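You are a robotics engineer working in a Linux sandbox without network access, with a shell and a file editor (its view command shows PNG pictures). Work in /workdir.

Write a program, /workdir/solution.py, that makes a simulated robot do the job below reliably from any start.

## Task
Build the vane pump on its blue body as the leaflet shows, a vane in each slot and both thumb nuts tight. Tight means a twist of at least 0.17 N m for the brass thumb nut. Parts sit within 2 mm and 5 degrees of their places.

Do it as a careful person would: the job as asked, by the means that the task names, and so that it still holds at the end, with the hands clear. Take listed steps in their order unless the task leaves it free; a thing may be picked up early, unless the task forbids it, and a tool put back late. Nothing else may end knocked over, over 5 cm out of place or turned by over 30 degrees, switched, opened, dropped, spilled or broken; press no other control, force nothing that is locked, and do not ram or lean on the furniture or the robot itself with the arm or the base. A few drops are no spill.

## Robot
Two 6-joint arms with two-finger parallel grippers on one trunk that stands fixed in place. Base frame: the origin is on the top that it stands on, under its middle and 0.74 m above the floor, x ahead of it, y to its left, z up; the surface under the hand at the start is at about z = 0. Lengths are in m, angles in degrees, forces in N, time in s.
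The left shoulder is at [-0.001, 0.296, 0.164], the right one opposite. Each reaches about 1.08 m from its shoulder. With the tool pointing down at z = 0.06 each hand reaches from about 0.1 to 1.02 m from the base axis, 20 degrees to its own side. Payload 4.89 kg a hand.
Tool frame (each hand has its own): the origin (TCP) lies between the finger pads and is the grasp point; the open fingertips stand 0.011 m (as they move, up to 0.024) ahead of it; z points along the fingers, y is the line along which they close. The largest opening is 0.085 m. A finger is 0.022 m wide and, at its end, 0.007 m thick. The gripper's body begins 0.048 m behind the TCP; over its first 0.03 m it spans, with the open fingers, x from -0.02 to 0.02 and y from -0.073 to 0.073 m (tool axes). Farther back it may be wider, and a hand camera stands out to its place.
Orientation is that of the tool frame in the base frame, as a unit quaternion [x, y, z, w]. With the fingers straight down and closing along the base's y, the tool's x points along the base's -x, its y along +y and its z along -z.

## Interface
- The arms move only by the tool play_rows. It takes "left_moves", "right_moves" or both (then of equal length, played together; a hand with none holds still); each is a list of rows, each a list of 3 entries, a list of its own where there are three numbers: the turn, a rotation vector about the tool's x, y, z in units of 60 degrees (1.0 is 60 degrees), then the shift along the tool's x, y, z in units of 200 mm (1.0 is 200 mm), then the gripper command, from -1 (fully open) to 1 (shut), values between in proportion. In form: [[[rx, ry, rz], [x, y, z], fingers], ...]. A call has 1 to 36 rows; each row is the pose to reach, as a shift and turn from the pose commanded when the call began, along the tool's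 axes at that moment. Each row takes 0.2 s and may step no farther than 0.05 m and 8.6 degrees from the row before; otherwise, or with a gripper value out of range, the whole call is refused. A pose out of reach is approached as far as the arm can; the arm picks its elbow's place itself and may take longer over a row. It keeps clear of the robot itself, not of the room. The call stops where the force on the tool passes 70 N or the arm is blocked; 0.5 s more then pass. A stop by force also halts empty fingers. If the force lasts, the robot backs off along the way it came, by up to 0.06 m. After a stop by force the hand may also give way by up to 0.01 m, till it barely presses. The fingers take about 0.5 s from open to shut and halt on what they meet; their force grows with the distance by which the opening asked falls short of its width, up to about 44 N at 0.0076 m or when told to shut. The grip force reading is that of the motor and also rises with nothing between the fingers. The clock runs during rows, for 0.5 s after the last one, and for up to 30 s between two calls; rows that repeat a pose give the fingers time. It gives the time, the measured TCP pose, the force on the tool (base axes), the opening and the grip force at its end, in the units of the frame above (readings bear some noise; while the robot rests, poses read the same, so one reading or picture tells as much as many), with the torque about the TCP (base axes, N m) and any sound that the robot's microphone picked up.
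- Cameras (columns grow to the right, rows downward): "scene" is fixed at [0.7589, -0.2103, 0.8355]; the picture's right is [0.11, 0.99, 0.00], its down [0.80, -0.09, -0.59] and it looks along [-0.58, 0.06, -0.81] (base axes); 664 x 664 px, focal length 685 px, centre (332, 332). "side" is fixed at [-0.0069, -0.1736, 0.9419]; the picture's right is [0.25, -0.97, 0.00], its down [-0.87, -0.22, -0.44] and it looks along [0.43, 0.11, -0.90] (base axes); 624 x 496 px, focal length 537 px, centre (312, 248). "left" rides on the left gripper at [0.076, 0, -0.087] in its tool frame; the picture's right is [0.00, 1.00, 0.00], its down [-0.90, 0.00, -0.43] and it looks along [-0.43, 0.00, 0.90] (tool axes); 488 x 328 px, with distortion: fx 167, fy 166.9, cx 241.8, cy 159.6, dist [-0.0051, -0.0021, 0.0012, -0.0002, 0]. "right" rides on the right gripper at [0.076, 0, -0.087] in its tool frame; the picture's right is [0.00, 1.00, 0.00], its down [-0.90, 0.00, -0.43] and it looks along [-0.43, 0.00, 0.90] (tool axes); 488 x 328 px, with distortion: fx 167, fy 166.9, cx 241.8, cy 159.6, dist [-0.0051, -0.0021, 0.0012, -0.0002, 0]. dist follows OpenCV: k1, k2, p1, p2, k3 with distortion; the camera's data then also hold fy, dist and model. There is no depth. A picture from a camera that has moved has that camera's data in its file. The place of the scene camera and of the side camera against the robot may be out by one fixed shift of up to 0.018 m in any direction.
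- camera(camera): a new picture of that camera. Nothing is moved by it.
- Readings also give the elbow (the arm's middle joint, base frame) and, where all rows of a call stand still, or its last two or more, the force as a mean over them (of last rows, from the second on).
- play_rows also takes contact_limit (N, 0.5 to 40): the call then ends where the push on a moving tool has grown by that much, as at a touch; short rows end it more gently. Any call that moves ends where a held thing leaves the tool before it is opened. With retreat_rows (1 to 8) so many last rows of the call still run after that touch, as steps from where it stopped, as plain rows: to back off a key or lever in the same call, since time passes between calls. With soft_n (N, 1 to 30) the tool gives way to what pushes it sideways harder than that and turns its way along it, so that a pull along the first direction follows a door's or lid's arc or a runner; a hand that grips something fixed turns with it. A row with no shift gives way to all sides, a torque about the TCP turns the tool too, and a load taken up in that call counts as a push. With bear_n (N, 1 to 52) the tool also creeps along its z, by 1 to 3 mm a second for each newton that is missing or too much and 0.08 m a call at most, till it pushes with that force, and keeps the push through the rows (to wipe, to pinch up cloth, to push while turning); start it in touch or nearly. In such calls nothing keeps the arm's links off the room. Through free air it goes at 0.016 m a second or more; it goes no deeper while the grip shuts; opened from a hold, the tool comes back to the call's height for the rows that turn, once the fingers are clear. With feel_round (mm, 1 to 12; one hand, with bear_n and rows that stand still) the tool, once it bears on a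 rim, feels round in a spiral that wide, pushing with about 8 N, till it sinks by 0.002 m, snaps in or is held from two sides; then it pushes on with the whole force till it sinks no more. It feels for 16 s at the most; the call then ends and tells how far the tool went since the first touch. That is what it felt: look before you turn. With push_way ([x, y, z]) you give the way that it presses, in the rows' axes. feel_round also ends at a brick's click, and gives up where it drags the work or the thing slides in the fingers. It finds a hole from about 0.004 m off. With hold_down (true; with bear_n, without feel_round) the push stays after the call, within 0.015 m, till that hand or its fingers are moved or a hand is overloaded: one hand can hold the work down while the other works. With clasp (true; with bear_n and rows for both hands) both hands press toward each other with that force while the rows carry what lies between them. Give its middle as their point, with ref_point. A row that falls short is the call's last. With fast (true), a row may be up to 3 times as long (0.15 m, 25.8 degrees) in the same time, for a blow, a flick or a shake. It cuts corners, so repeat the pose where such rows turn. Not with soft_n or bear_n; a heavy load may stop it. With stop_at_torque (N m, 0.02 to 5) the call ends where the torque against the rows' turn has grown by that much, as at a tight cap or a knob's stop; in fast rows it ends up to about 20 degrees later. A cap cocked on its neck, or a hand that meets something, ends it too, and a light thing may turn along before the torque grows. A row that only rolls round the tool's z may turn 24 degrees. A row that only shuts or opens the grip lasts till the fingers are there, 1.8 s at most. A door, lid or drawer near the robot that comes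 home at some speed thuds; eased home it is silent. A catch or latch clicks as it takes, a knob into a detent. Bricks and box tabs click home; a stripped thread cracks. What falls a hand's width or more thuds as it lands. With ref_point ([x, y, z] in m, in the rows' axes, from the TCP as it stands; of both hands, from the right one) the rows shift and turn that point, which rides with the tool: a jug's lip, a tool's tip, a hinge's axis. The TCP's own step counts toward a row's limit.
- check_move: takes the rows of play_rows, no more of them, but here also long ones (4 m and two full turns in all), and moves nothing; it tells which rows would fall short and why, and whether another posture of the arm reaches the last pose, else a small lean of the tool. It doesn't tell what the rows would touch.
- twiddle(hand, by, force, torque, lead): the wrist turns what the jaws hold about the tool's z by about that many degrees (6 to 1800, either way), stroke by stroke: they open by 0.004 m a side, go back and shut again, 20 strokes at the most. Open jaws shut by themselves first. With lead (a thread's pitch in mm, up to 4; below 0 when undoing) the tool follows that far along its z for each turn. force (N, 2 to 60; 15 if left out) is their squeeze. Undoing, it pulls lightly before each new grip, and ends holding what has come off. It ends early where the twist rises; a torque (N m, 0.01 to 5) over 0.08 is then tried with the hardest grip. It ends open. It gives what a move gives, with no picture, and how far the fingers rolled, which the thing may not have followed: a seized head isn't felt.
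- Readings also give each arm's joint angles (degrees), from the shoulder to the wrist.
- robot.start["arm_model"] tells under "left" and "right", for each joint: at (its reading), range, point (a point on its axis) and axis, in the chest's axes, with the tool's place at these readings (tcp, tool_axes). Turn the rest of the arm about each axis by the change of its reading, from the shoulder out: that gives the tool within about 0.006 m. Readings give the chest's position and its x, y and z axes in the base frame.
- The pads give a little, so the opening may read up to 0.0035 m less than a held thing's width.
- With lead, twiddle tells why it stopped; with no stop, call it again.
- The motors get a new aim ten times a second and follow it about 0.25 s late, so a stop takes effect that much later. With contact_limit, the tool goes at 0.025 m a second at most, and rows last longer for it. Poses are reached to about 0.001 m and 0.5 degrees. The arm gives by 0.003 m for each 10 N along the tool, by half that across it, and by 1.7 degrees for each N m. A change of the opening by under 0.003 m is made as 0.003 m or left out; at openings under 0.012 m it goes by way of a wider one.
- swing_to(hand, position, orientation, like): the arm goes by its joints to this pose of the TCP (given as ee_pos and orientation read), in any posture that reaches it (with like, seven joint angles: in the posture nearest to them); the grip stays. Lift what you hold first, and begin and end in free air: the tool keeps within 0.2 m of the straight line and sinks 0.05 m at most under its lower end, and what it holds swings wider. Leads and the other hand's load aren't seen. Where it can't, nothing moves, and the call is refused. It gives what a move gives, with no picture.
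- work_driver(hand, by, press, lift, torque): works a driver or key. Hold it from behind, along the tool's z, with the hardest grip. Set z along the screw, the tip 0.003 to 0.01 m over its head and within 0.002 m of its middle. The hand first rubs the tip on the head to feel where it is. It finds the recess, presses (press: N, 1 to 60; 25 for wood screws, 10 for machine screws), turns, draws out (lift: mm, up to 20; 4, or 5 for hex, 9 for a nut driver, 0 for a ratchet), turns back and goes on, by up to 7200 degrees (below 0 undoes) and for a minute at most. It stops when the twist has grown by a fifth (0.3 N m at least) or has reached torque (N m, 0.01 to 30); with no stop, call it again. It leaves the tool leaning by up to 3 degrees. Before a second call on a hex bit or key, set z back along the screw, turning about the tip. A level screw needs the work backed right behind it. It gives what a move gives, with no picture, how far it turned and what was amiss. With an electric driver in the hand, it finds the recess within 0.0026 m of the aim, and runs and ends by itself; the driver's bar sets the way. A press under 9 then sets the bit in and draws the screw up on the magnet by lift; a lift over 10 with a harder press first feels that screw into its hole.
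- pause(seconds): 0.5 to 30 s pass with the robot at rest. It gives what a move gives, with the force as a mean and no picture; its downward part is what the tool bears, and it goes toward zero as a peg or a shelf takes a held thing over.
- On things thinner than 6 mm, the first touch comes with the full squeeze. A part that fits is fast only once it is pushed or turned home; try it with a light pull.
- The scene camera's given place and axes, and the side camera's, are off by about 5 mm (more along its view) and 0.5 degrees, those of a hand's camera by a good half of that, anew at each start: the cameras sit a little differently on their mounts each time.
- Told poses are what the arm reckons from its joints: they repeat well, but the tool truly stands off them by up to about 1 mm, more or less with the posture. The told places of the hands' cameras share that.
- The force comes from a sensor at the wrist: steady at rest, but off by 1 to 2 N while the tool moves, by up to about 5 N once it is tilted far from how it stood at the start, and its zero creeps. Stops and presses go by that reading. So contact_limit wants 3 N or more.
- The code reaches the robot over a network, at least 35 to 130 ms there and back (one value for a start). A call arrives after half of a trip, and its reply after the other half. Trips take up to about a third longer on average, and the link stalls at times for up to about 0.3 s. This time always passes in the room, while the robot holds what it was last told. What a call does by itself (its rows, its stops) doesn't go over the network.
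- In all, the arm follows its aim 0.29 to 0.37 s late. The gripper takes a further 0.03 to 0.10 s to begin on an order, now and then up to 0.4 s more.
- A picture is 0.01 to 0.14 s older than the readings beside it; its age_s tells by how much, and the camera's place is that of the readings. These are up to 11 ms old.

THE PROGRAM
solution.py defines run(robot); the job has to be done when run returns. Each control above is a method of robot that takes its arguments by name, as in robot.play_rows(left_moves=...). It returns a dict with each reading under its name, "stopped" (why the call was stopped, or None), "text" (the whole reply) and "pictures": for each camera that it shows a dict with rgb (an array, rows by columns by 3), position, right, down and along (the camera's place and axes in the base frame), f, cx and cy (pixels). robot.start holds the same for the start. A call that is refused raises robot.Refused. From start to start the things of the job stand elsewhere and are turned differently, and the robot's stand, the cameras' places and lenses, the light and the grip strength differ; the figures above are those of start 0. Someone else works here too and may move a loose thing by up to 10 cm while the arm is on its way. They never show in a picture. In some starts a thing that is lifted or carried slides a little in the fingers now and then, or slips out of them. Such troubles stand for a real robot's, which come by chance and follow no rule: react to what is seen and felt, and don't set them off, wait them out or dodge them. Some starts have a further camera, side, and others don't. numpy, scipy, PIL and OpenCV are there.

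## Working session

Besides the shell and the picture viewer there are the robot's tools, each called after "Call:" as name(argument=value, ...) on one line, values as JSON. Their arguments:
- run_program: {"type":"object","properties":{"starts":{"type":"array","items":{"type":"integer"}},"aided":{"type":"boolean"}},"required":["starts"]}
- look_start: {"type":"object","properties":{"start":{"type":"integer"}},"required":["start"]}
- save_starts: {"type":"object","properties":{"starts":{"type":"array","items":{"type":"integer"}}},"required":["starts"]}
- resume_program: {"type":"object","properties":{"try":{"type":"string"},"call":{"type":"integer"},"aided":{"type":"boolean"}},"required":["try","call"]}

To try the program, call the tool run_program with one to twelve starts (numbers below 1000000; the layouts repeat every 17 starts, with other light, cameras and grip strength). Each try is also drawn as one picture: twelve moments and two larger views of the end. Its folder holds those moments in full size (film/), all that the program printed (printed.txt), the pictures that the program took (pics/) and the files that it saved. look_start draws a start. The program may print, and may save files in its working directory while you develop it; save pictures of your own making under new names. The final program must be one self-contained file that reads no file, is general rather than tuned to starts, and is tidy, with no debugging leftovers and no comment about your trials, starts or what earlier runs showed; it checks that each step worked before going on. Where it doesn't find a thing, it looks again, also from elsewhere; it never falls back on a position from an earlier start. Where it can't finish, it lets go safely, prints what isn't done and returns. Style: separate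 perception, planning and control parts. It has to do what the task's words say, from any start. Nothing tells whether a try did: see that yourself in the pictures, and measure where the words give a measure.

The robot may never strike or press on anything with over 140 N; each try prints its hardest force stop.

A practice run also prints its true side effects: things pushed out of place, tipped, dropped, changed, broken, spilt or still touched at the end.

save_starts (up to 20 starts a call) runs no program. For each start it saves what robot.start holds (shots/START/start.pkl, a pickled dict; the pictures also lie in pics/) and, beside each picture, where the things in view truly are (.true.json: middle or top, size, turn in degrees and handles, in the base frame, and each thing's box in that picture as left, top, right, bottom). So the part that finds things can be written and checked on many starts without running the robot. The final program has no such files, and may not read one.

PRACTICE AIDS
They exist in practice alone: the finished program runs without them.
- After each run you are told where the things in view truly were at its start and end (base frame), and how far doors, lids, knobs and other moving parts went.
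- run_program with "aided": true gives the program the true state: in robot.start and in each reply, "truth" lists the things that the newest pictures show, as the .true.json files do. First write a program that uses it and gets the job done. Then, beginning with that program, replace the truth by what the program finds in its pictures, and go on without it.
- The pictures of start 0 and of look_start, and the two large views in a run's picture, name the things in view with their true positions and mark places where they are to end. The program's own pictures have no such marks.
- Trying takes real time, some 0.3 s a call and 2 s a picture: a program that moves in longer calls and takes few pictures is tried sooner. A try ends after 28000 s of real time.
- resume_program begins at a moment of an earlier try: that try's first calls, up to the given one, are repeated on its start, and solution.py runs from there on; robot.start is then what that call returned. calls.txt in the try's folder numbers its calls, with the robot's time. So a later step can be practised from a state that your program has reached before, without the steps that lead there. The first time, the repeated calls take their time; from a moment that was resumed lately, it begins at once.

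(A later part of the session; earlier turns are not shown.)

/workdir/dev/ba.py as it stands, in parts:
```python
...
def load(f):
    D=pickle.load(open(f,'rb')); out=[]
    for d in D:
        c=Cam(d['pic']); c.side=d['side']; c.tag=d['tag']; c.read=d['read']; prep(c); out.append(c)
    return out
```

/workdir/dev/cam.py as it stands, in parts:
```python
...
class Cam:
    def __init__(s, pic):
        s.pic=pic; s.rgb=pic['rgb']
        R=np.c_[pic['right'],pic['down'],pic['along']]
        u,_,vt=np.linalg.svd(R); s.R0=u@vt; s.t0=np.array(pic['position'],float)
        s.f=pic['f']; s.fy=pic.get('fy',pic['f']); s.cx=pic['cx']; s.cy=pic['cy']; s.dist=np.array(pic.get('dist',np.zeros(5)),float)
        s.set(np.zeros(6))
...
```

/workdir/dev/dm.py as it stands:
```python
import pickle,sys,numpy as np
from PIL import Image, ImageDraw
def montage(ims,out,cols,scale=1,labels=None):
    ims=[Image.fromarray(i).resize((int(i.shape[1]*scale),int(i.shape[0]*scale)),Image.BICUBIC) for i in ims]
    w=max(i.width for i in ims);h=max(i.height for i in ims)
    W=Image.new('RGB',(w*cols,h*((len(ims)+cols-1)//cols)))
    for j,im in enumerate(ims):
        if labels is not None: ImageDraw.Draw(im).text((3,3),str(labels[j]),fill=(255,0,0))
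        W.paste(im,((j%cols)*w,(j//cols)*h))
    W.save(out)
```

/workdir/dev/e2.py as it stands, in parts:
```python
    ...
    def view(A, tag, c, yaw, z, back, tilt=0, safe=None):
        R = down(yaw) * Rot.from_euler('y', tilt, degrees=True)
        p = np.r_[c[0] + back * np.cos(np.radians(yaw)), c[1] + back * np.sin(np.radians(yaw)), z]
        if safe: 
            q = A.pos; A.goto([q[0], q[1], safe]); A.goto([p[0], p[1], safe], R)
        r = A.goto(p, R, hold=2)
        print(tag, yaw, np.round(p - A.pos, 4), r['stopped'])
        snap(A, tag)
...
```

```bash
cd /workdir; head -n 60 runs/004_start0/printed.txt | sed 's/\["left joints allow.*//' | cut -c1-700; python3 - <<'E'
import sys; sys.path.insert(0,'dev')
from dm import *
D=pickle.load(open('runs/004_start0/data.pkl','rb'))
idx=[0,1,2,4,7,8,9,10,11,12,13]
montage([D[i]['pic']['rgb'] for i in idx],'/tmp/a.png',3,1.33,[D[i]['tag'] for i in idx])
E
```

```text
[[[0, 0, 0], [0, 0, 0.5], -1]] {'stopped': None, 'text': 'every row is in reach', 'every row is in reach': '', 'pictures': {}}
[[[0, 0, 0], [1.0, 0, 0.5], -1], [[0, 0, 0], [1.3, 0.3, 1.2], -1]] {'stopped': None, 'text': "left hand would fall short: row 1, 2 (row 1: the arm would meet the robot's body; short by 0.01 m and 0.0 degrees; no clear posture reaches the last pose from here)", 'left hand would fall short': "row 1, 2 (row 1: the arm would meet the robot's body; short by 0.01 m and 0.0 degrees; no clear posture reaches the last pose from here)", 'pictures': {}}
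[[[0, 0, -2.9], [0, 0, 0], -1]] {'stopped': None, 'text': 'every row is in reach', 'every row is in reach': '', 'pictures': {}}
[[[0, 0, 0], [-4, 0, 0], -1]] {'stopped': None, 'text': 'left hand would fall short: row 1 (row 1: joint 3 at its end (1 is at the shoulder); short by 0.272 m and 0.0 degrees; no clear posture reaches the last pose from here)', 'left hand would fall short': 'row 1 (row 1: joint 3 at its end (1 is at the shoulder); short by 0.272 m and 0.0 degrees; no clear posture reaches the last pose from here)', 'pictures': {}}
[[[0, 0, 0], [1.5, -1.5, 1.0], -1]] {'stopped': None, 'text': "left hand would fall short: row 1 (row 1: the arm would meet the robot's body; short by 0.038 m and 0.0 degrees; no clear posture reaches the last pose from here; it does with the tool turned by [0.0, 15.0, 0.0] degrees about the base axes)", 'left hand would fall short': "row 1 (row 1: the arm would meet the robot's body; short by 0.038 m and 0.0 degrees; no clear posture reaches the last pose from here; it does with the tool turned by [0.0, 15.0, 0.0] degrees about the base axes)", 'pictures': {}}
[[[0, 0, 0], [-0.3, -3.5, 0], -1]] {'stopped': None, 'text': 'left hand would fall short: row 1 (row 1: the arm would meet the other arm; short by 0.076 m and 0.0 degrees; no clear posture reaches the last pose from here; it does with the tool turned by [-30.0, 0.0, 0.0] degrees about the base axes)', 'left hand would fall short': 'row 1 (row 1: the arm would meet the other arm; short by 0.076 m and 0.0 degrees; no clear posture reaches the last pose from here; it does with the tool turned by [-30.0, 0.0, 0.0] degrees about the base axes)', 'pictures': {}}
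[[[0, 0, 4.0], [0, 0, 0], -1]] {'stopped': None, 'text': 'left hand would fall short: row 1 (row 1: joint 6 at its end (1 is at the shoulder); short by 0.001 m and 67.0 degrees; another posture of the arm reaches the last pose)', 'left hand would fall short': 'row 1 (row 1: joint 6 at its end (1 is at the shoulder); short by 0.001 m and 67.0 degrees; another posture of the arm reaches the last pose)', 'pictures': {}}
[0.3, 0, 0]
    None 6.8 [0.4492, 0.2999, 0.0597] [-0.2, 0.5, 0.2] [-0.06, -0.01, 0.0] 0.0851 0.0 
[0.3, 0, 0]
    None 7.8 [0.4483, 0.2999, 0.0596] [-0.3, 0.1, 0.3] [-0.02, -0.02, 0.01] 0.0851 0.1 
[0.3, 0, 0]
    None 8.7 [0.4483, 0.2999, 0.0596] [-0.2, 0.0, 0.2] [0.0, -0.02, 0.01] 0.0851 0.1 
[-0.3, 0, 0]
    None 9.7 [0.4483, 0.2999, 0.0596] [-0.4, 0.2, 0.4] [-0.03, -0.04, 0.01] 0.0851 0.0 
[-0.3, 0, 0]
    None 10.7 [0.4483, 0.2999, 0.0596] [-0.2, 0.1, 0.4] [-0.01, -0.01, 0.0] 0.0851 0.1 
[-0.3, 0, 0]
    None 11.7 [0.449, 0.2999, 0.0597] [-0.3, 0.1, 0.2] [-0.01, -0.03, 0.01] 0.0851 0.1 
[0, 0.2, 0]
    None 12.6 [0.449, 0.2999, 0.0597] [0.0, -0.1, 0.2] [0.01, 0.0, 0.01] 0.0851 0.1 
[0, 0.2, 0]
    None 13.6 [0.4491, 0.3007, 0.0593] [-0.5, 0.0, 0.0] [0.01, -0.06, 0.01] 0.0851 0.0 
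[0, -0.2, 0]
    None 14.5 [0.4491, 0.3007, 0.0594] [-0.2, -0.2, 0.0] [0.04, -0.02, 0.01] 0.0851 0.1 
[0, -0.2, 0]
    None 15.5 [0.449, 0.2999, 0.0596] [-0.2, -0.3, 0.2] [0.06, -0.02, 0.01] 0.0851 0.1 
[0, 0, 0]
    None 16.5 [0.449, 0.2999, 0.0596] [-0.4, -0.1, 0.0] [0.03, -0.04, 0.0] 0.0851 0.1 
[0, 0, 10]
    None 17.4 [0.4491, 0.2997, 0.0499] [-0.6, -0.7, -0.2] [0.11, -0.09, 0.01] 0.0851 0.2 
[0, 0, 0]
    None 18.4 [0.4491, 0.2997, 0.05] [-0.6, -0.7, -0.3] [0.11, -0.08, 0.01] 0.0851 0.2 
[0, 0, -10]
    None 19.4 [0.4491, 0.2998, 0.0604] [0.2, -0.3, -0.6] [0.06, 0.01, -0.02] 0.0851 0.0 
[0, 0, 0]
    None 20.4 [0.4492, 0.2998, 0.0604] [0.2, -0.5, -0.5] [0.1, 0.01, -0.02] 0.0851 0.1 
w 80
    None 21.5 [0.4492, 0.2998, 0.0604] [0.1, -0.4, -0.4] [0.08, 0.0, -0.02] 0.0804 0.0 
w 54
    None 22.8 [0.4492, 0.2998, 0.0603] [0.2, -0.5, -0.5] [0.09, 0.02, -0.02] 0.0543 0.1 
w 28
    None 24.1 [0.4492, 0.2998, 0.0603] [0.1, -0.3, -0.5] [0.06, 0.0, -0.02] 0.0283 0.0 
w 22
    None 25.4 [0.4491, 0.2998, 0.0602] [0.0, -0.3, -0.6] [0.07, -0.01, -0.02] 0.0224 0.0 
w 15
    None 26.7 [0.4491, 0.2998, 0.0602] [0.0, -0.5, -0.4] [0.1, -0.01, -0.02] 0.0151 0.0 
w 12
    None 28.4 [0.4491, 0.2998, 0.0602] [0.0, -0.4, -0.4] [0.09, -0.02, -0.01] 0.0123 0.2 
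w 8
    None 29.7 [0.4491, 0.2998, 0.0601] [0.1, -0.3, -0.4] [0.06, 0.0, -0.01] 0.0087 0.1 
w 5
    None 31.5 [0.4491, 0.2998, 0.0601] [0.3, -0.4, -0.4] [0.08, 0.02, -0.01] 0.0056 0.0 
w 0
    None 32.8 [0.4491, 0.2998, 0.06] [0.1, -0.3, -0.4] [0.07, 0.0, -0.02] 0.0 35.6 
touch
    stopped in row 9 (left hand): the force on the tool changed by as much as was asked; the commanded pose now lies on the row's line, as far along as the tool got 35.4 [0.4488, 0.2999, 0.0241] [-0.4, -0.7, 1.0] [0.13, -0.07, 0.02] 0.0 35.3 
    None 36.5 [0.4488, 0.2999, 0.0241] [-0.5, -0.5, 0.6] [0.11, -0.08, 0.01] 0.0 34.9 []
    None 37.7 [0.4488, 0.2999, 0.0241] [-0.3, -0.6, 0.4] [0.1, -0.03, 0.01] 0.0 35.2 
    None 38.8 [0.4487, 0.2999, 0.0241] [-1.3, -0.4, 3.1] [0.09, -0.07, 0.02] 0.0 35.4 
```

View /tmp/a.png

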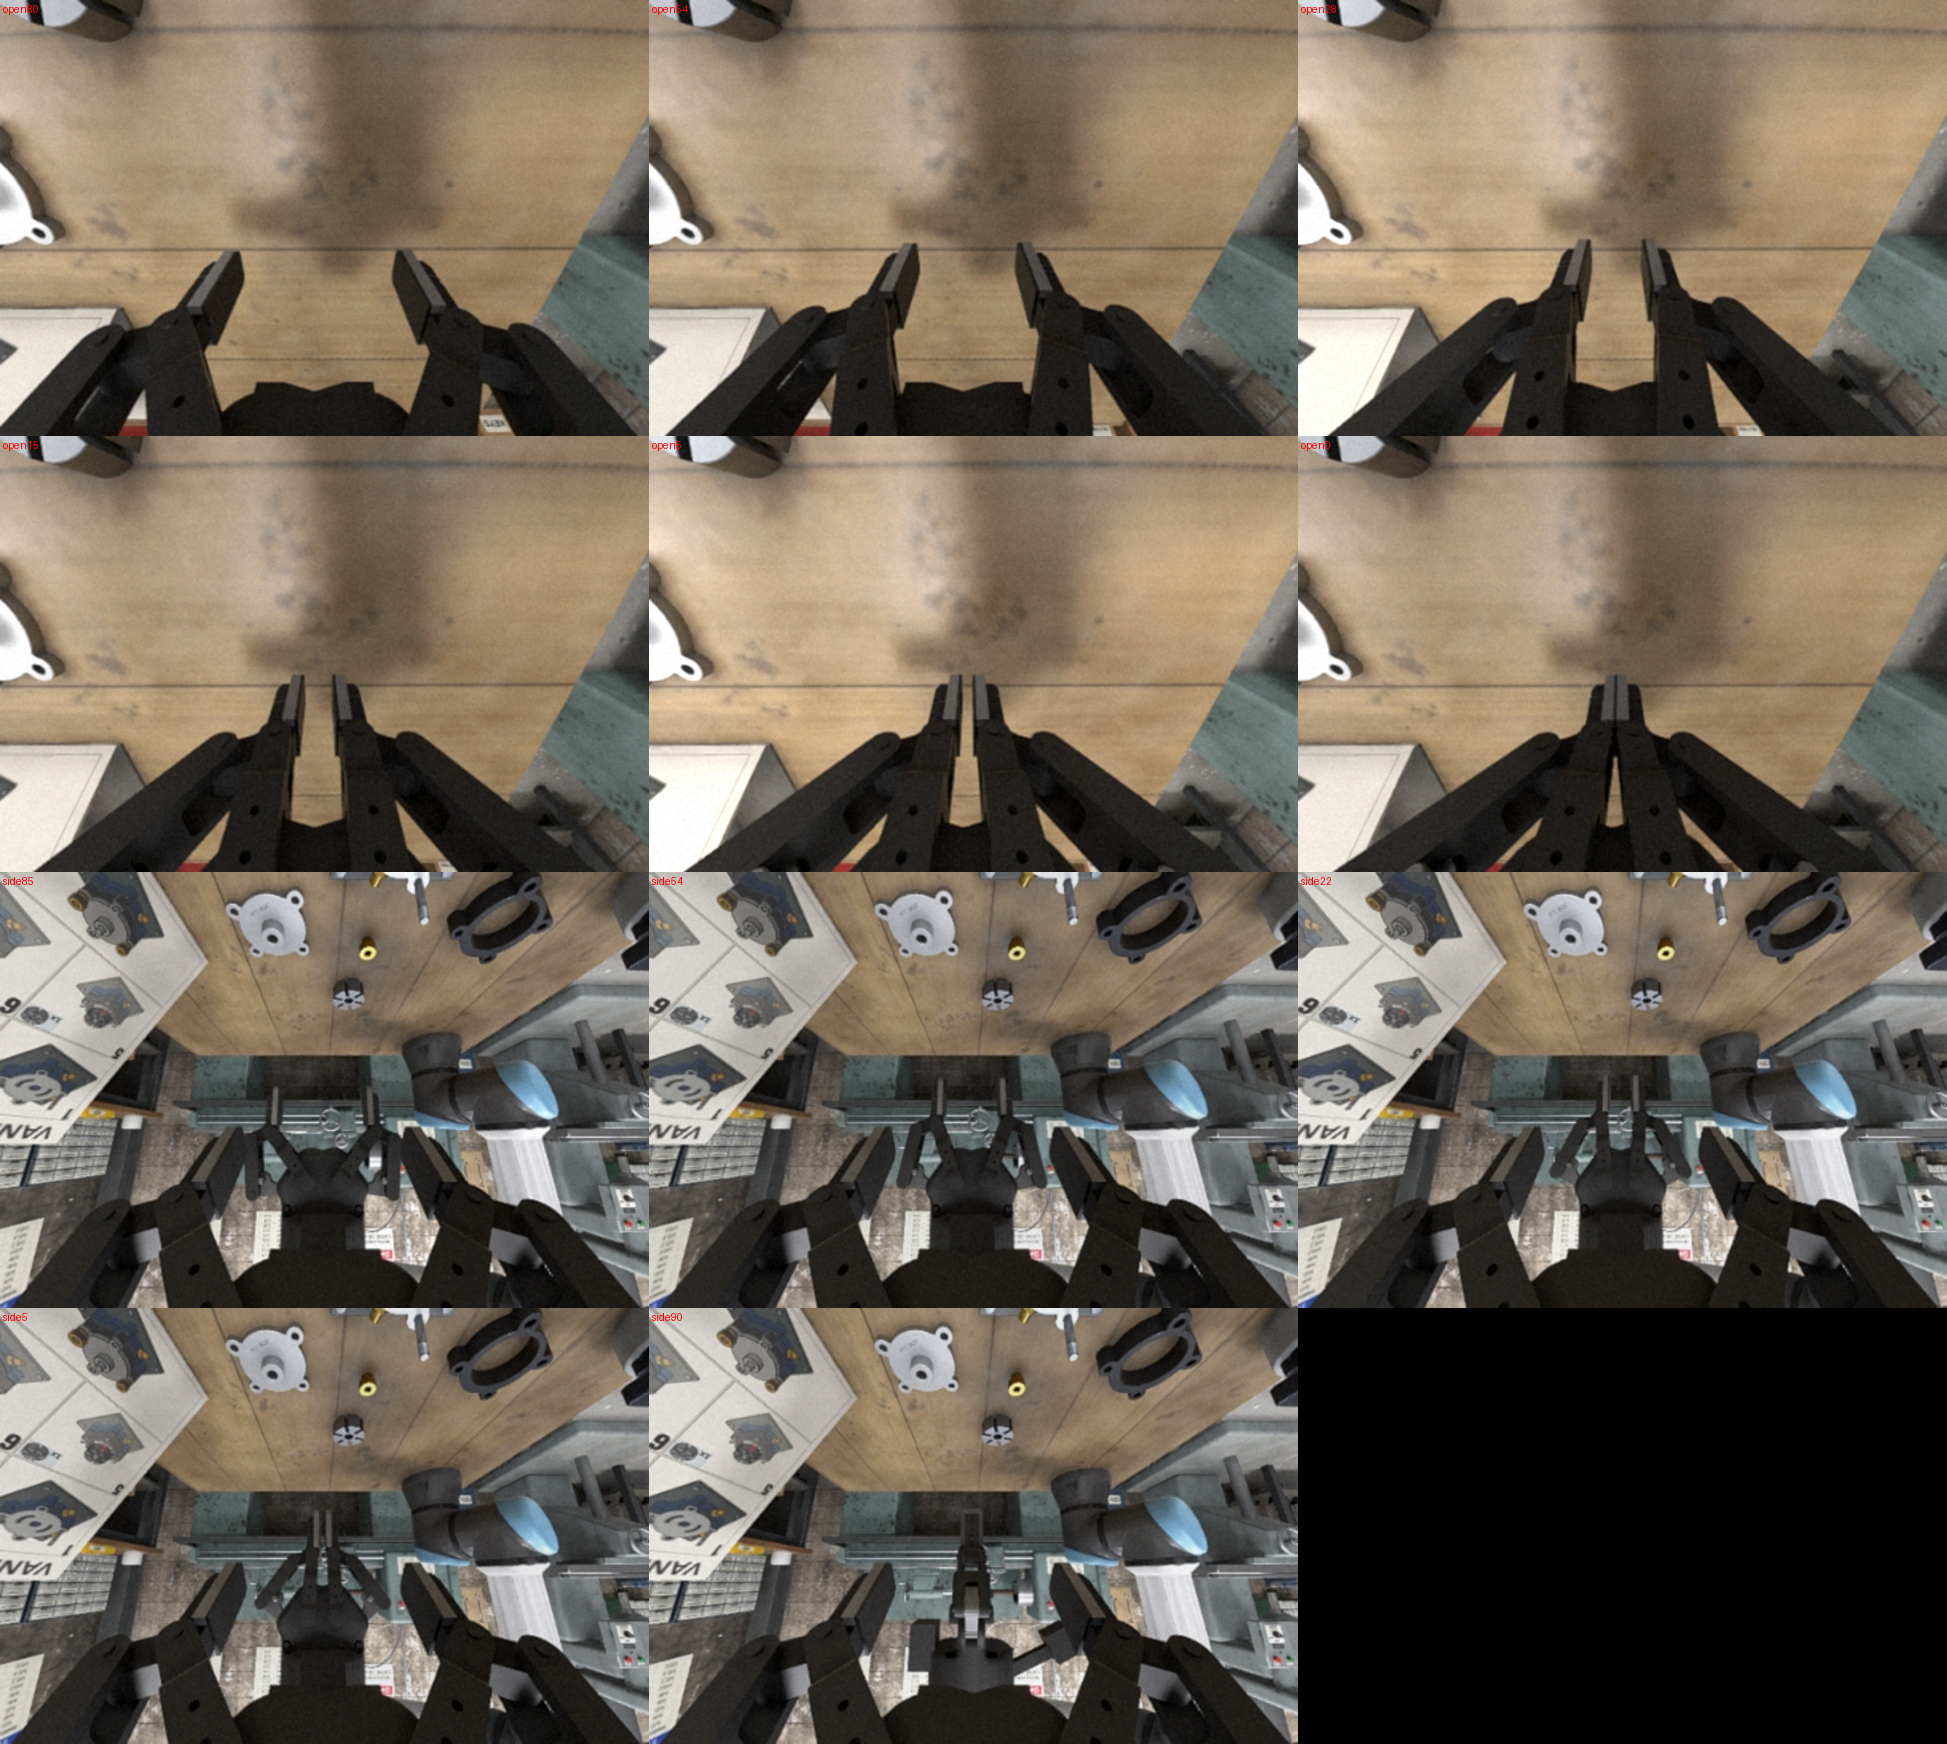

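```bash
cd /workdir/dev; python3 - <<'E'
from cam import *
D=pickle.load(open('/workdir/runs/003_start0/data.pkl','rb'))
for side in ('left','right'):
    T=[];A=[]
    for d in D:
        if d['side']!=side: continue
        c=Cam(d['pic']); R=Rot.from_quat(d['read'][side+'_orientation']).as_matrix()
        T.append(R.T@(c.t0-d['read'][side+'_ee_pos'])); A.append(R.T@c.R0)
    print(np.mean(T,0)*1000,np.std(T,0)*1000); A=np.mean(A,0); print(A, np.degrees(np.arctan2(-A[0,2],A[2,2])))
E
cat > /workdir/dev/p1_shapes.py <<'E'
"""Builds the vane pump: dowels, shaft, cam ring, rotor, vanes, cover and thumb nuts, in the leaflet's order.

Lengths are in mm and angles in degrees; poses are 4 x 4 matrices in the base frame.
The parts are GEOMETRY (shapes), PERCEPTION (pictures to poses), CONTROL (the hands),
PLANNING (grasps, ways and the choice of hand) and THE JOB (the steps with their checks).
"""
import itertools
from dataclasses import dataclass, field

import cv2
import numpy as np
from scipy import fft
from scipy.spatial.transform import Rotation

# ====================================================================================== GEOMETRY

EDGE_SPACING = 1.8


def pose(x=0.0, y=0.0, z=0.0, yaw=0.0, pitch=0.0, roll=0.0):
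    result = np.eye(4)
    result[:3, :3] = Rotation.from_euler("ZYX", [yaw, pitch, roll], degrees=True).as_matrix()
    result[:3, 3] = x, y, z
    return result


def shifted(frame, x=0.0, y=0.0, z=0.0):
    return pose(x, y, z) @ frame


def inverse(frame):
    return np.linalg.inv(frame)


def transform(frame, points):
    return np.asarray(points, float) @ frame[:3, :3].T + frame[:3, 3]


def place_of(frame):
    return frame[:3, 3].copy()


def yaw_of(frame):
    return float(np.degrees(np.arctan2(frame[1, 0], frame[0, 0])))


def turn_of(frame):
    return Rotation.from_matrix(frame[:3, :3]).as_rotvec(degrees=True)


def tilt_of(frame):
    return float(np.degrees(np.arccos(np.clip(frame[2, 2], -1, 1))))


def wrapped(angle, period=360.0):
    return (angle + period / 2) % period - period / 2


def polar(radius, angle):
    return radius * np.array([np.cos(np.radians(angle)), np.sin(np.radians(angle))])


def length(vector):
    return float(np.linalg.norm(vector))


def left_of(vectors):
    return np.stack([-vectors[..., 1], vectors[..., 0]], -1)


class Disc:
    def __init__(self, radius, centre=(0.0, 0.0)):
        self.radius, self.centre = radius, np.array(centre, float)

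    def distance(self, xy):
        return np.hypot(xy[..., 0] - self.centre[0], xy[..., 1] - self.centre[1]) - self.radius

    def rim(self, start=0.0, end=360.0):
        count = max(4, int(np.radians(end - start) * self.radius / min(EDGE_SPACING, self.radius / 2.5)))
        normals = polar(1.0, start + (np.arange(count) + 0.5) / count * (end - start)).T
        return self.centre + self.radius * normals, left_of(normals)

    def uprights(self, eye):
        away = eye[:2] - self.centre
        if length(away) <= self.radius:
            return np.zeros((0, 2))
        bearing = np.degrees(np.arctan2(away[1], away[0]))
        half = np.degrees(np.arccos(self.radius / length(away)))
        return self.centre + polar(self.radius, bearing + np.array([-half, half])).T


class Polygon:
    """A convex outline with its corners in counter-clockwise order."""

    def __init__(self, corners):
        self.corners = np.array(corners, float)
        self.sides = np.roll(self.corners, -1, 0) - self.corners
        self.normals = -left_of(self.sides) / np.linalg.norm(self.sides, axis=1, keepdims=True)

    def distance(self, xy):
        return (xy @ self.normals.T - (self.corners * self.normals).sum(1)).max(-1)

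    def rim(self):
        points, tangents = [], []
        for corner, side in zip(self.corners, self.sides):
            span = length(side)
            count = max(3, int(span / (EDGE_SPACING if span < 60 else 2 * EDGE_SPACING)))
            points.append(corner + np.linspace(1.2 / span, 1 - 1.2 / span, count)[:, None] * side)
            tangents.append(np.tile(side / span, (count, 1)))
        return np.vstack(points), np.vstack(tangents)

    def uprights(self, eye):
        return self.corners


def rectangle(size_x, size_y, centre=(0.0, 0.0), angle=0.0):
    corners = np.array([[1, 1], [-1, 1], [-1, -1], [1, -1]]) * [size_x / 2, size_y / 2]
    return Polygon(corners @ pose(yaw=angle)[:2, :2].T + centre)


def hexagon(across_flats, centre=(0.0, 0.0)):
    return Polygon(polar(across_flats / np.sqrt(3), 30 + 60 * np.arange(6)).T + centre)


class Prism:
    """Outlines less holes, drawn up between two heights. Marks are further lines on its top."""

    def __init__(self, low, high, outlines, holes=(), marks=(), rims=(0.5, 1.0), sides=0.7):
        self.low, self.high, self.outlines, self.holes = low, high, list(outlines), list(holes)
        self.side_weight = sides
        points, tangents = (np.vstack(part) for part in zip(*(s.rim() for s in self.outlines + self.holes)))
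        on_rim = abs(self.distance(points)) < 0.01
        points, tangents = points[on_rim], tangents[on_rim]
        self.centre = (points.min(0) + points.max(0)) / 2
        self.radius = np.linalg.norm(points - self.centre, axis=1).max() + 1.5
        lines = [(points, tangents, low, rims[0]), (points, tangents, high, rims[1])]
        lines += [(*mark, high, 1.0) for mark in marks]
        self.rims = np.vstack([np.c_[p, np.full(len(p), z), t, np.zeros(len(p)), np.full(len(p), weight)]
                               for p, t, z, weight in lines])

    def distance(self, xy):
        return np.max([np.min([s.distance(xy) for s in self.outlines], 0)] + [-h.distance(xy) for h in self.holes], 0)

    def edges(self, eye):
        """Rows of point, tangent and weight for the rims and for the upright edges seen from the eye."""
        feet = np.vstack([s.uprights(eye) for s in self.outlines + self.holes])
        feet = feet[abs(self.distance(feet)) < 0.01]
        heights = np.arange(self.low + 1.5, self.high - 1.0, 1.3 * EDGE_SPACING)
        uprights = [[*foot, z, 0, 0, 1, self.side_weight] for foot in feet for z in heights]
        return np.vstack([self.rims, np.reshape(uprights, (-1, 7))])

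    def hides(self, points, eye, margin):
        ray = eye - points
        rise = np.where(abs(ray[:, 2]) < 1e-6, 1e-6, ray[:, 2])
        levels = np.array([[self.low - margin], [self.high + margin]])
        crossings = np.sort((levels - points[:, 2]) / rise, axis=0)
        run = np.maximum(np.linalg.norm(ray[:, :2], axis=1), 1e-6)
        nearest = ((self.centre - points[:, :2]) * ray[:, :2]).sum(1) / run ** 2
        miss = np.linalg.norm(points[:, :2] + nearest[:, None] * ray[:, :2] - self.centre, axis=1)
        half = np.sqrt(np.maximum((self.radius + margin) ** 2 - miss ** 2, 0)) / run
        clear = (max(margin, 0) * 2) / np.linalg.norm(ray, axis=1)
        first = np.max([crossings[0], nearest - half, clear], 0)
        last = np.min([crossings[1], nearest + half, np.ones(len(points))], 0)
        hidden = last > first
        steps = first[hidden, None] + np.linspace(0, 1, 12) ** 1.5 * (last - first)[hidden, None]
        samples = points[hidden, None, :2] + steps[..., None] * ray[hidden, None, :2]
        hidden[hidden] = self.distance(samples).min(1) < margin
        return hidden


class Solid:
    def __init__(self, *prisms):
        self.prisms = prisms
        self.height = max(prism.high for prism in prisms)
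        self.points = np.vstack([prism.rims[:, :3] for prism in prisms])
        self.radius = float(np.linalg.norm(self.points[:, :2], axis=1).max())

    def hides(self, points, eye, margin):
        return np.any([prism.hides(points, eye, margin) for prism in self.prisms], 0)

    def edges(self, eye):
        rows = np.vstack([prism.edges(eye) for prism in self.prisms])
        rows = rows[rows[:, 6] > 0]
        return rows[~self.hides(rows[:, :3], eye, -0.15)]


# The parts, each in a frame with its origin in the middle of its foot.
EAR_CIRCLE = 45.6
STUDS = [polar(EAR_CIRCLE, angle) for angle in (20, 200)]
DOWEL_HOLES = [polar(EAR_CIRCLE, angle) for angle in (110, 305)]
PLATE_TOP, BODY_TOP, STUD_TOP = 7.5, 39.3, 85.5
FLANGE = [Disc(39.9)] + [Disc(9.25, ear) for ear in STUDS + DOWEL_HOLES]
EAR_HOLES = [Disc(4.35, ear) for ear in STUDS + DOWEL_HOLES]
PORTS = [Disc(radius).rim(angle - 34, angle + 34) for radius in (20.5, 25.4) for angle in (0, 180)]
BOLTS = [Disc(5.0, (x, y)) for x in (-52.6, 52.6) for y in (-52.6, 52.6)]

BODY = Solid(
    Prism(0, PLATE_TOP, [rectangle(121.2, 121.2)], rims=(0, 0.6), sides=0),
    Prism(PLATE_TOP, PLATE_TOP + 4, BOLTS, rims=(0, 0.2), sides=0),
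    Prism(PLATE_TOP, BODY_TOP, FLANGE, [Disc(7.05)] + [Disc(4.0, h) for h in DOWEL_HOLES], PORTS, rims=(0, 1), sides=0),
    *[Prism(BODY_TOP, STUD_TOP, [Disc(3.3, stud)], rims=(0, 0.3), sides=0.4) for stud in STUDS])
RING = Solid(Prism(0, 26.0, FLANGE, [Disc(31.4, (0, 3.3))] + EAR_HOLES))
COVER = Solid(Prism(0, 8.5, FLANGE, EAR_HOLES, rims=(0.3, 1)),
              Prism(8.5, 24.8, [Disc(13.4)], [Disc(6.45)], rims=(0, 1), sides=0.3))
SLOTS = [rectangle(20, 5.9, polar(22, angle), angle) for angle in range(0, 360, 60)]
ROTOR = Solid(Prism(0, 26.0, [Disc(26.7)], [hexagon(15.5)] + SLOTS, rims=(0.3, 1), sides=0.4))
NUT = Solid(Prism(0, 8, [Disc(7.8)], [Disc(4.5)], rims=(0.3, 0), sides=0),
            Prism(8, 20.9, [Disc(10.6)], [Disc(4.5)], rims=(0, 1)))
DOWEL = Solid(Prism(0, 48, [Disc(3.8)], rims=(0.5, 1), sides=1))
SHAFT = Solid(Prism(0, 30, [Disc(6.6)], rims=(0.5, 0), sides=1),
              Prism(30, 62, [hexagon(15.0)], rims=(0.3, 0.7), sides=0.7),
              Prism(62, 96, [Disc(6.0)], rims=(0, 1), sides=1))
VANE = Solid(Prism(0, 26, [rectangle(14.8, 4.9)], rims=(1, 1), sides=1))

# The wooden holder, with the places of what stands in it.
HOLDER_FLOOR, HOLDER_TOP = 5.0, 14.0
HOLDER_DOWELS = [pose(x, 40, HOLDER_FLOOR) for x in (-48, 48)]
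HOLDER_SHAFT = pose(0, 40, HOLDER_FLOOR)
HOLDER_VANES = [pose(x, y, HOLDER_FLOOR) for y in (-8, -46) for x in (-48, 0, 48)]
HOLDER = Solid(Prism(0, HOLDER_TOP, [rectangle(140, 130)],
                     [rectangle(16, 6, place_of(p)[:2]) for p in HOLDER_VANES]
                     + [Disc(4.5, place_of(p)[:2]) for p in HOLDER_DOWELS] + [Disc(7.3, place_of(HOLDER_SHAFT)[:2])],
                     rims=(0.3, 0.6), sides=0.3))


def fingertips(opening):
    """How far the fingertips stand ahead of the TCP at this opening."""
    return np.sqrt(57.5 ** 2 - (opening / 2 - 5.7) ** 2) - 33.0


def box_corners(x, y, z):
    return np.array(list(itertools.product(x, y, z)), float)


def gripper_hulls(opening):
    """Convex pieces of the gripper in the tool frame, each as its corner points."""
    half, tip = opening / 2, fingertips(opening)
    finger = [
        box_corners((-11, 11), (half, half + 7.5), (tip - 38, tip)),
        np.vstack([box_corners((-8, 8), (half + 5, half + 12), (tip - 8,)),
                   box_corners((-13.5, 13.5), (half + 2, half + 16), (tip - 36, tip - 50))]),
        np.vstack([box_corners((-19.5, 19.5), (half + 1.5, half + 13), (tip - 38, tip - 50)),
                   box_corners((-19.5, 19.5), (7, 20), (-82,))]),
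        np.vstack([box_corners((-13.5, 13.5), (half + 10, half + 31), (tip - 46, tip - 56)),
                   box_corners((-13.5, 13.5), (half / 2 + 38, half / 2 + 54), (half / -4 - 72,))]),
    ]
    palm = np.vstack([box_corners((-20, 20), (-20, 20), (-60,)), box_corners((-33, 33), (-35, 35), (-85, -110))])
    return finger + [piece * [1, -1, 1] for piece in finger] + [palm]
E
cat > /workdir/dev/p2_vision.py <<'E'


# ====================================================================================== PERCEPTION

def twisted(frame, step):
    """The frame shifted and turned along its own axes by a step of three shifts (mm) and three turns (rad)."""
    change = np.eye(4)
    change[:3, :3] = Rotation.from_rotvec(step[3:]).as_matrix()
    change[:3, 3] = step[:3]
    return frame @ change


class Mount:
    """Where a hand's camera sits on the tool: as told, and as calibration has corrected it."""

    TOLD = pose(76.0, 0, -87.0) @ pose(pitch=-25.5) @ pose(yaw=90)
    SPREAD = np.r_[[3.0] * 3, np.radians([0.35] * 3)]

    def __init__(self):
        self.error = np.zeros(6)
        self.calibrated = False


class View:
    """One picture with its camera."""

    def __init__(self, picture, mount=None, opening=None):
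        self.told = np.eye(4)
        u, _, vt = np.linalg.svd(np.c_[picture["right"], picture["down"], picture["along"]])
        self.told[:3, :3] = u @ vt
        self.told[:3, 3] = np.array(picture["position"]) * 1000
        self.focal = np.array([picture["f"], picture.get("fy", picture["f"])])
        self.centre = np.array([picture["cx"], picture["cy"]])
        self.distortion = np.array(picture.get("dist", np.zeros(5)), float)
        self.mount, self.opening = mount or Mount(), opening
        self.tool = self.told @ inverse(Mount.TOLD)
        self.rgb = picture["rgb"]
        self.image = cv2.GaussianBlur(self.rgb.astype(np.float32), (0, 0), 0.6)
        slopes = np.linalg.norm(self.image[:, 1:] - self.image[:, :-1], axis=-1)
        self.grain = max(1.5, float(np.median(slopes)))
        self._free = {}

    @property
    def camera(self):
        return twisted(self.told, self.mount.error)

    @property
    def eye(self):
        return place_of(self.camera)

    def pixels(self, local):
        x, y = (local[..., k] / np.maximum(local[..., 2], 1.0) for k in (0, 1))
        k1, k2, p1, p2, k3 = self.distortion
        r2 = np.minimum(x * x + y * y, 5.0)
        radial = 1 + r2 * (k1 + r2 * (k2 + r2 * k3))
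        return self.centre + self.focal * np.stack([x * radial + 2 * p1 * x * y + p2 * (r2 + 2 * x * x),
                                                    y * radial + p1 * (r2 + 2 * y * y) + 2 * p2 * x * y], -1)

    def project(self, points):
        return self.pixels(transform(inverse(self.camera), points))

    def free(self):
        """The mask of the pixels that show the room and not the picture's border or the hand itself."""
        known = self.mount.calibrated
        if known not in self._free:
            covered = np.zeros(self.rgb.shape[:2], np.uint8)
            if self.opening is not None:
                for hull in gripper_hulls(self.opening):
                    corners = self.project(transform(self.tool, hull)).astype(np.float32)
                    cv2.fillConvexPoly(covered, np.round(cv2.convexHull(corners)).astype(np.int32), 1)
            covered[[0, -1]] = covered[:, [0, -1]] = 1
            self._free[known] = cv2.dilate(covered, np.ones((3, 3), np.uint8), iterations=2 if known else 7) == 0
        return self._free[known]

    def shows(self, uv):
        height, width = self.rgb.shape[:2]
        column, row = (np.clip(np.round(uv[..., k]), 0, size - 1).astype(int) for k, size in enumerate((width, height)))
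        return self.free()[row, column]

    def colours(self, uv, interpolation=cv2.INTER_LINEAR):
        uv = np.asarray(uv, np.float32)
        return cv2.remap(self.image, uv[..., 0], uv[..., 1], interpolation, borderMode=cv2.BORDER_REPLICATE)

    def nearest_edges(self, uv, normals, reach):
        """Along each normal, the offset and the strength of the clearest edge within reach (pixels)."""
        offsets = np.arange(-reach - 1, reach + 1.01, 0.25)
        line = uv[:, None] + offsets[:, None] * normals[:, None]
        beside = 0.7 * left_of(normals)[:, None]
        one, other = (self.colours(line + side * beside, cv2.INTER_CUBIC) for side in (1, -1))
        profile, offsets = (one + other) / 2, offsets[2:-2]
        slope = np.linalg.norm(profile[:, 4:] - profile[:, :-4], axis=-1)
        askew = np.linalg.norm(one - other, axis=-1)[:, 2:-2] / 1.4
        peaks = (slope[:, 1:-1] >= slope[:, :-2]) & (slope[:, 1:-1] >= slope[:, 2:]) & (slope > 1.5 * askew)[:, 1:-1]
        merit = np.sqrt(slope[:, 1:-1]) * peaks * np.exp(-0.5 * (offsets[1:-1] / reach) ** 2)
        rows, best = np.arange(len(uv)), merit.argmax(1) + 1
        before, at, after = (slope[rows, best + k] for k in (-1, 0, 1))
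        fine = np.clip(0.5 * (before - after) / np.minimum(before - 2 * at + after, -1e-6), -1, 1)
        return offsets[best] + 0.25 * fine, at * peaks[rows, best - 1]


@dataclass
class Fit:
    """A pose with the share of the model's edges that the pictures bear out, and how many were in sight."""
    pose: np.ndarray
    score: float
    seen: float


def visible_edges(pieces, frame, view, others=()):
    """The edges of a group of (solid, pose in the frame) that a view shows, as rows in that frame."""
    eye = transform(inverse(frame), view.eye)
    blockers = list(pieces) + [(solid, inverse(frame) @ place) for solid, place in others]
    found = []
    for index, (solid, place) in enumerate(pieces):
        rows = solid.edges(transform(inverse(place), eye))
        rows[:, :3], rows[:, 3:6] = transform(place, rows[:, :3]), rows[:, 3:6] @ place[:3, :3].T
        rows = rows[view.shows(view.project(transform(frame, rows[:, :3])))]
        for other, (blocker, at) in enumerate(blockers):
            if other != index and len(rows):
                back, margin = inverse(at), -0.15 if other < len(pieces) else 1.0
                rows = rows[~blocker.hides(transform(back, rows[:, :3]), transform(back, eye), margin)]
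        found.append(rows)
    return np.vstack(found)


def match_edges(rows, frame, view, reach):
    """For each edge point: its distance from the picture's edge, its weight, and that distance's
    change with the frame's own six motions and with those of the camera."""
    relative = inverse(view.camera) @ frame
    local = transform(relative, rows[:, :3])
    uv = view.pixels(local)
    along = view.pixels(local + 0.1 * rows[:, 3:6] @ relative[:3, :3].T) - uv
    stretch = np.maximum(np.linalg.norm(along, axis=1), 1e-9)
    normals = left_of(along) / stretch[:, None]
    offset, strength = view.nearest_edges(uv, normals, reach)
    scaled = normals * view.focal / local[:, 2:]
    gradient = np.c_[scaled, -(scaled * local[:, :2]).sum(1) / local[:, 2]]
    own = gradient @ relative[:3, :3]
    weight = rows[:, 6] * np.minimum(1, stretch * 10 * local[:, 2] / view.focal[0])
    clarity = np.clip((strength / view.grain - 1.5) / 5, 0, 1)
    return (offset, weight, clarity, np.c_[own, np.cross(rows[:, :3], own)], -np.c_[gradient, np.cross(local, gradient)])


FLAT = (10.0, 10.0, 0, 0, 0, 10.0)
ROUND = (10.0, 10.0, 0, 0, 0, 0)
WIDE, NARROW = (4, 3, 2, 1.5, 1.2, 1.2), (2, 1.5, 1.2, 1.2)


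def fit_pose(pieces, frame, views, spread=FLAT, others=(), reaches=WIDE, calibrate=False):
    """Moves the frame until the model's edges lie on those of the pictures.

    spread tells how far the frame may be off along and about its own axes; 0 holds that motion fixed.
    With calibrate, the mount of the views' camera is fitted along with it.
    """
    mount = views[0].mount
    sigma = np.r_[spread[:3], np.radians(spread[3:]), Mount.SPREAD * calibrate]
    free = sigma > 0
    moved = np.zeros(6)
    for count, reach in enumerate(reaches + (1.2,)):
        if count % 3 == 0:
            edges = [(visible_edges(pieces, frame, view, others), view) for view in views]
        matches = [match_edges(rows, frame, view, reach) for rows, view in edges if len(rows)]
        if not matches:
            return Fit(frame, 0.0, 0.0)
        offset, weight, clarity, by_frame, by_camera = (np.concatenate(part) for part in zip(*matches))
        if count == len(reaches):
            break
        jacobian = np.c_[by_frame, by_camera][:, free]
        stiffness, away, step = 1 / sigma[free] ** 2, np.r_[moved, mount.error][free], np.zeros(free.sum())
        for _ in range(4):
            trust = weight * clarity / (1 + ((offset - jacobian @ step) / max(0.35, reach / 3)) ** 2)
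            step = np.linalg.solve((jacobian.T * trust) @ jacobian + np.diag(stiffness),
                                   (jacobian.T * trust) @ offset - stiffness * away)
        full = np.zeros(12)
        full[free] = step
        frame, moved, mount.error = twisted(frame, full[:6]), moved + full[:6], mount.error + full[6:]
    agreement = np.minimum(1, 2.5 * clarity) * np.exp(-0.5 * (offset / 0.6) ** 2)
    return Fit(frame, float(weight @ agreement / weight.sum()), float(weight.sum()))


def direction_field(view, xs, ys, height):
    """The picture laid out on a level plane, as edge directions (doubled angles) and the mask of what is seen."""
    grid = np.stack([*np.meshgrid(xs, ys), np.full((len(ys), len(xs)), height)], -1)
    uv = view.project(grid)
    seen = view.shows(uv)
    flat = view.colours(uv)
    gradient = cv2.Sobel(flat, cv2.CV_32F, 1, 0) / 8 + 1j * cv2.Sobel(flat, cv2.CV_32F, 0, 1) / 8
    density = np.maximum(*(np.linalg.norm(np.gradient(uv, axis=k), axis=-1) for k in (0, 1)))
    floor = (3.0 * view.grain * np.minimum(density, 1.5)) ** 2
    return (gradient ** 2).sum(-1) / ((abs(gradient) ** 2).sum(-1) + floor) * seen, seen


def search_poses(pieces, view, centre, half, yaws, rest=np.eye(4), count=4):
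    """The likeliest poses of a group of solids on the bench within a square, by matching edge directions."""
    eye = transform(inverse(rest), [0, 0, 3000.0])
    rows = []
    for solid, place in pieces:
        own, lying = solid.edges(transform(inverse(place), eye)), rest @ place
        rows.append(np.c_[transform(lying, own[:, :3]), own[:, 3:6] @ lying[:3, :3].T, own[:, 6]])
    rows = np.vstack(rows)
    rows = rows[(abs(rows[:, 5]) < 0.5) & (rows[:, 2] > 1.0)]
    radius = np.linalg.norm(rows[:, :2], axis=1).max()
    cell = float(np.clip(1.1 * view.eye[2] / view.focal[0], 0.9, 2.0))
    size = fft.next_fast_len(int(2 * (half + radius) / cell))
    xs, ys = (centre[k] + (np.arange(size) - size // 2) * cell for k in (0, 1))
    levels = np.round(rows[:, 2] / 4)
    spectra = {}
    for level in np.unique(levels):
        directions, seen = direction_field(view, xs, ys, rows[levels == level, 2].mean())
        blurred = cv2.GaussianBlur(np.dstack([directions.real, directions.imag]).astype(np.float32), (0, 0), 0.7)
        spectra[level] = fft.fft2(blurred[..., 0] + 1j * blurred[..., 1])
    best, best_yaw = np.full((size, size), -1.0), np.zeros((size, size))
    for yaw in yaws:
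        turn = np.exp(1j * np.radians(yaw))
        spots = (rows[:, 0] + 1j * rows[:, 1]) * turn / cell
        normals = 1j * (rows[:, 3] + 1j * rows[:, 4]) * turn
        total = 0
        for level, spectrum in spectra.items():
            template, own = np.zeros((size, size), np.complex64), levels == level
            np.add.at(template, (np.round(spots.imag[own]).astype(int), np.round(spots.real[own]).astype(int)),
                      (normals ** 2 * rows[:, 6])[own])
            total = total + spectrum * np.conj(fft.fft2(template))
        score = fft.ifft2(total).real / rows[:, 6].sum()
        best_yaw[score > best], best = yaw, np.maximum(best, score)
    best[abs(ys - centre[1]) > half] = best[:, abs(xs - centre[0]) > half] = -1
    poses = []
    for _ in range(count):
        row, column = np.unravel_index(best.argmax(), best.shape)
        poses.append((float(best[row, column]), pose(xs[column], ys[row], 0, best_yaw[row, column])))
        best[np.hypot(xs - xs[column], (ys - ys[row])[:, None]) < max(8.0, radius / 3)] = -1
    return poses
E
cat > /workdir/dev/tools.py <<'E'
import sys,pickle,time,json,glob
sys.path.insert(0,'/workdir/dev')
import numpy as np, cv2
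from dm import montage
def overlay(view,groups,scale=4,half=70,centre=None,mask=False,S=None):
    uvs=[view.project(S.transform(f,S.visible_edges(p,f,view)[:,:3])) for p,f in groups]
    if half is None:
        M=np.array([[scale,0,.5*scale-.5],[0,scale,.5*scale-.5]],float); size=(int(view.rgb.shape[1]*scale),int(view.rgb.shape[0]*scale))
    else:
        m=np.array(centre) if centre is not None else (np.median(uvs[0],0).astype(int) if len(uvs[0]) else np.array([244,164])); x0,y0=m-half
        M=np.array([[scale,0,(-x0+.5)*scale-.5],[0,scale,(-y0+.5)*scale-.5]],float); size=(int(2*half*scale),int(2*half*scale))
    rgb=view.rgb.copy()
    if mask: rgb[~view.free(),1]=np.minimum(255,rgb[~view.free(),1].astype(int)+60)
    im=cv2.warpAffine(rgb,M,size,flags=cv2.INTER_CUBIC)
    for k,uv in enumerate(uvs):
        for u in uv@M[:,:2].T+M[:,2]: cv2.circle(im,(int(round(u[0]*16)),int(round(u[1]*16))),13,[(255,0,0),(0,255,0),(0,255,255),(255,0,255)][k%4],-1,cv2.LINE_AA,4)
    return im
E
cat p1_shapes.py p2_vision.py > lib.py; cat > t1.py <<'E'
from tools import *
import lib as S
from lib import *
D=pickle.load(open('/workdir/runs/003_start0/data.pkl','rb'))
M={'left':Mount(),'right':Mount()}
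V=[View(d['pic'],M[d['side']],85) for d in D]
I=np.eye(4)
t=time.time(); c=search_poses([(BODY,I)],V[1],(300,-30),150,range(0,360,6)); print(time.time()-t,[(round(s,2),place_of(p)[:2].round(),yaw_of(p)) for s,p in c])
for vs in ([0,1,4,5,12,13],[57,58,61,62,65,66]):
    t=time.time(); f=fit_pose([(BODY,I)],c[0][1],[V[i] for i in vs],calibrate=True,reaches=(5,4,3)+WIDE); m=V[vs[0]].mount; m.calibrated=True
    print(time.time()-t,place_of(f.pose),yaw_of(f.pose),f.score,f.seen,m.error[:3],np.degrees(m.error[3:]))
H=[(HOLDER,I),(SHAFT,HOLDER_SHAFT)]+[(DOWEL,p) for p in HOLDER_DOWELS]+[(VANE,p) for p in HOLDER_VANES]
t=time.time(); c=search_poses(H,V[48],(300,-230),150,range(0,360,5)); print(time.time()-t,[(round(s,2),place_of(p)[:2].round(),yaw_of(p)) for s,p in c])
t=time.time(); h=fit_pose(H,c[0][1],V[48:54]); print(time.time()-t,place_of(h.pose),yaw_of(h.pose),h.score)
for (s,p) in H:
    g=fit_pose([(s,I)],h.pose@p,V[48:57],spread=(2,2,2,0,0,5),others=[(a,h.pose@b) for a,b in H if b is not p],reaches=NARROW); q=inverse(h.pose)@g.pose; print(place_of(q).round(2),round(yaw_of(q),1),round(g.score,2))
montage([overlay(V[i],[(H,h.pose)],half=80,S=S) for i in (48,50,52,53,55,56)],'/tmp/a.png',3)
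E=pickle.load(open('/workdir/runs/004_start0/data.pkl','rb'))
montage([overlay(View(E[i]['pic'],M['left'],E[i]['read']['left_opening']*1000),[],scale=2,half=None,mask=True,S=S)[300:] for i in (0,1,2,4,7,8)],'/tmp/b.png',2)
E
python3 t1.py
```

```text
[ 7.64381656e+01 -4.08565254e-04 -8.60240391e+01] [0.23232398 0.28315857 0.17641705]
[[ 6.77411928e-05 -9.02581259e-01 -4.30517583e-01]
 [ 9.99998948e-01  1.50647791e-04 -1.59029950e-04]
 [ 2.08330003e-04 -4.30517268e-01  9.02580954e-01]] 25.500442265519087
[ 76.25785092  -0.0943221  -86.74624987] [0.54997068 0.54945173 0.12478406]
[[-1.48685968e-04 -9.02675593e-01 -4.30319380e-01]
 [ 9.99999167e-01 -1.12636173e-04 -1.10235393e-04]
 [ 5.14721341e-05 -4.30319768e-01  9.02675492e-01]] 25.487860371038177
0.2856147289276123 [(0.47, array([290., -48.]), -90.00000000000001), (0.16, array([406.,  46.]), -168.0), (0.14, array([297., -79.]), 66.0), (0.11, array([ 307., -179.]), 168.0)]
0.16979050636291504 [290.75975202 -45.11783901   0.        ] -90.06953118817532 0.7688276556217056 2427.968351652072 [ 2.47336646 -0.70977794  4.07766782] [ 0.22388878 -0.04663438  0.33816836]
0.16090893745422363 [290.6172478  -45.58878774   0.        ] -89.98107053961856 0.7656246827764506 2434.7911292998106 [-0.52580648 -1.58174995  0.58233512] [ 0.52197855  0.01027201 -0.12531676]
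0.5072693824768066 [(0.43, array([ 321., -234.]), -109.99999999999999), (0.33, array([ 269., -216.]), 70.0), (0.22, array([ 304., -280.]), -109.99999999999999), (0.2, array([ 337., -190.]), -109.99999999999999)]
0.4023630619049072 [ 320.43578531 -234.81080283    0.        ] -110.83227676200202 0.6280860476815442
[ 0.06 -0.07 -0.91] -0.0 0.84
[-0.14 39.82  3.57] -0.5 0.56
[-48.1   40.11   4.56] 0.0 0.58
[47.91 39.95  4.41] -0.0 0.64
[-47.96  -8.09   4.38] -0.2 0.71
[ 0.01 -8.09  4.23] 0.1 0.72
[47.78 -8.11  4.37] 0.6 0.72
[-48.13 -46.08   4.24] 1.0 0.68
[ -0.13 -46.64   2.79] -0.0 0.74
[ 47.97 -46.45   3.56] 0.9 0.66
```

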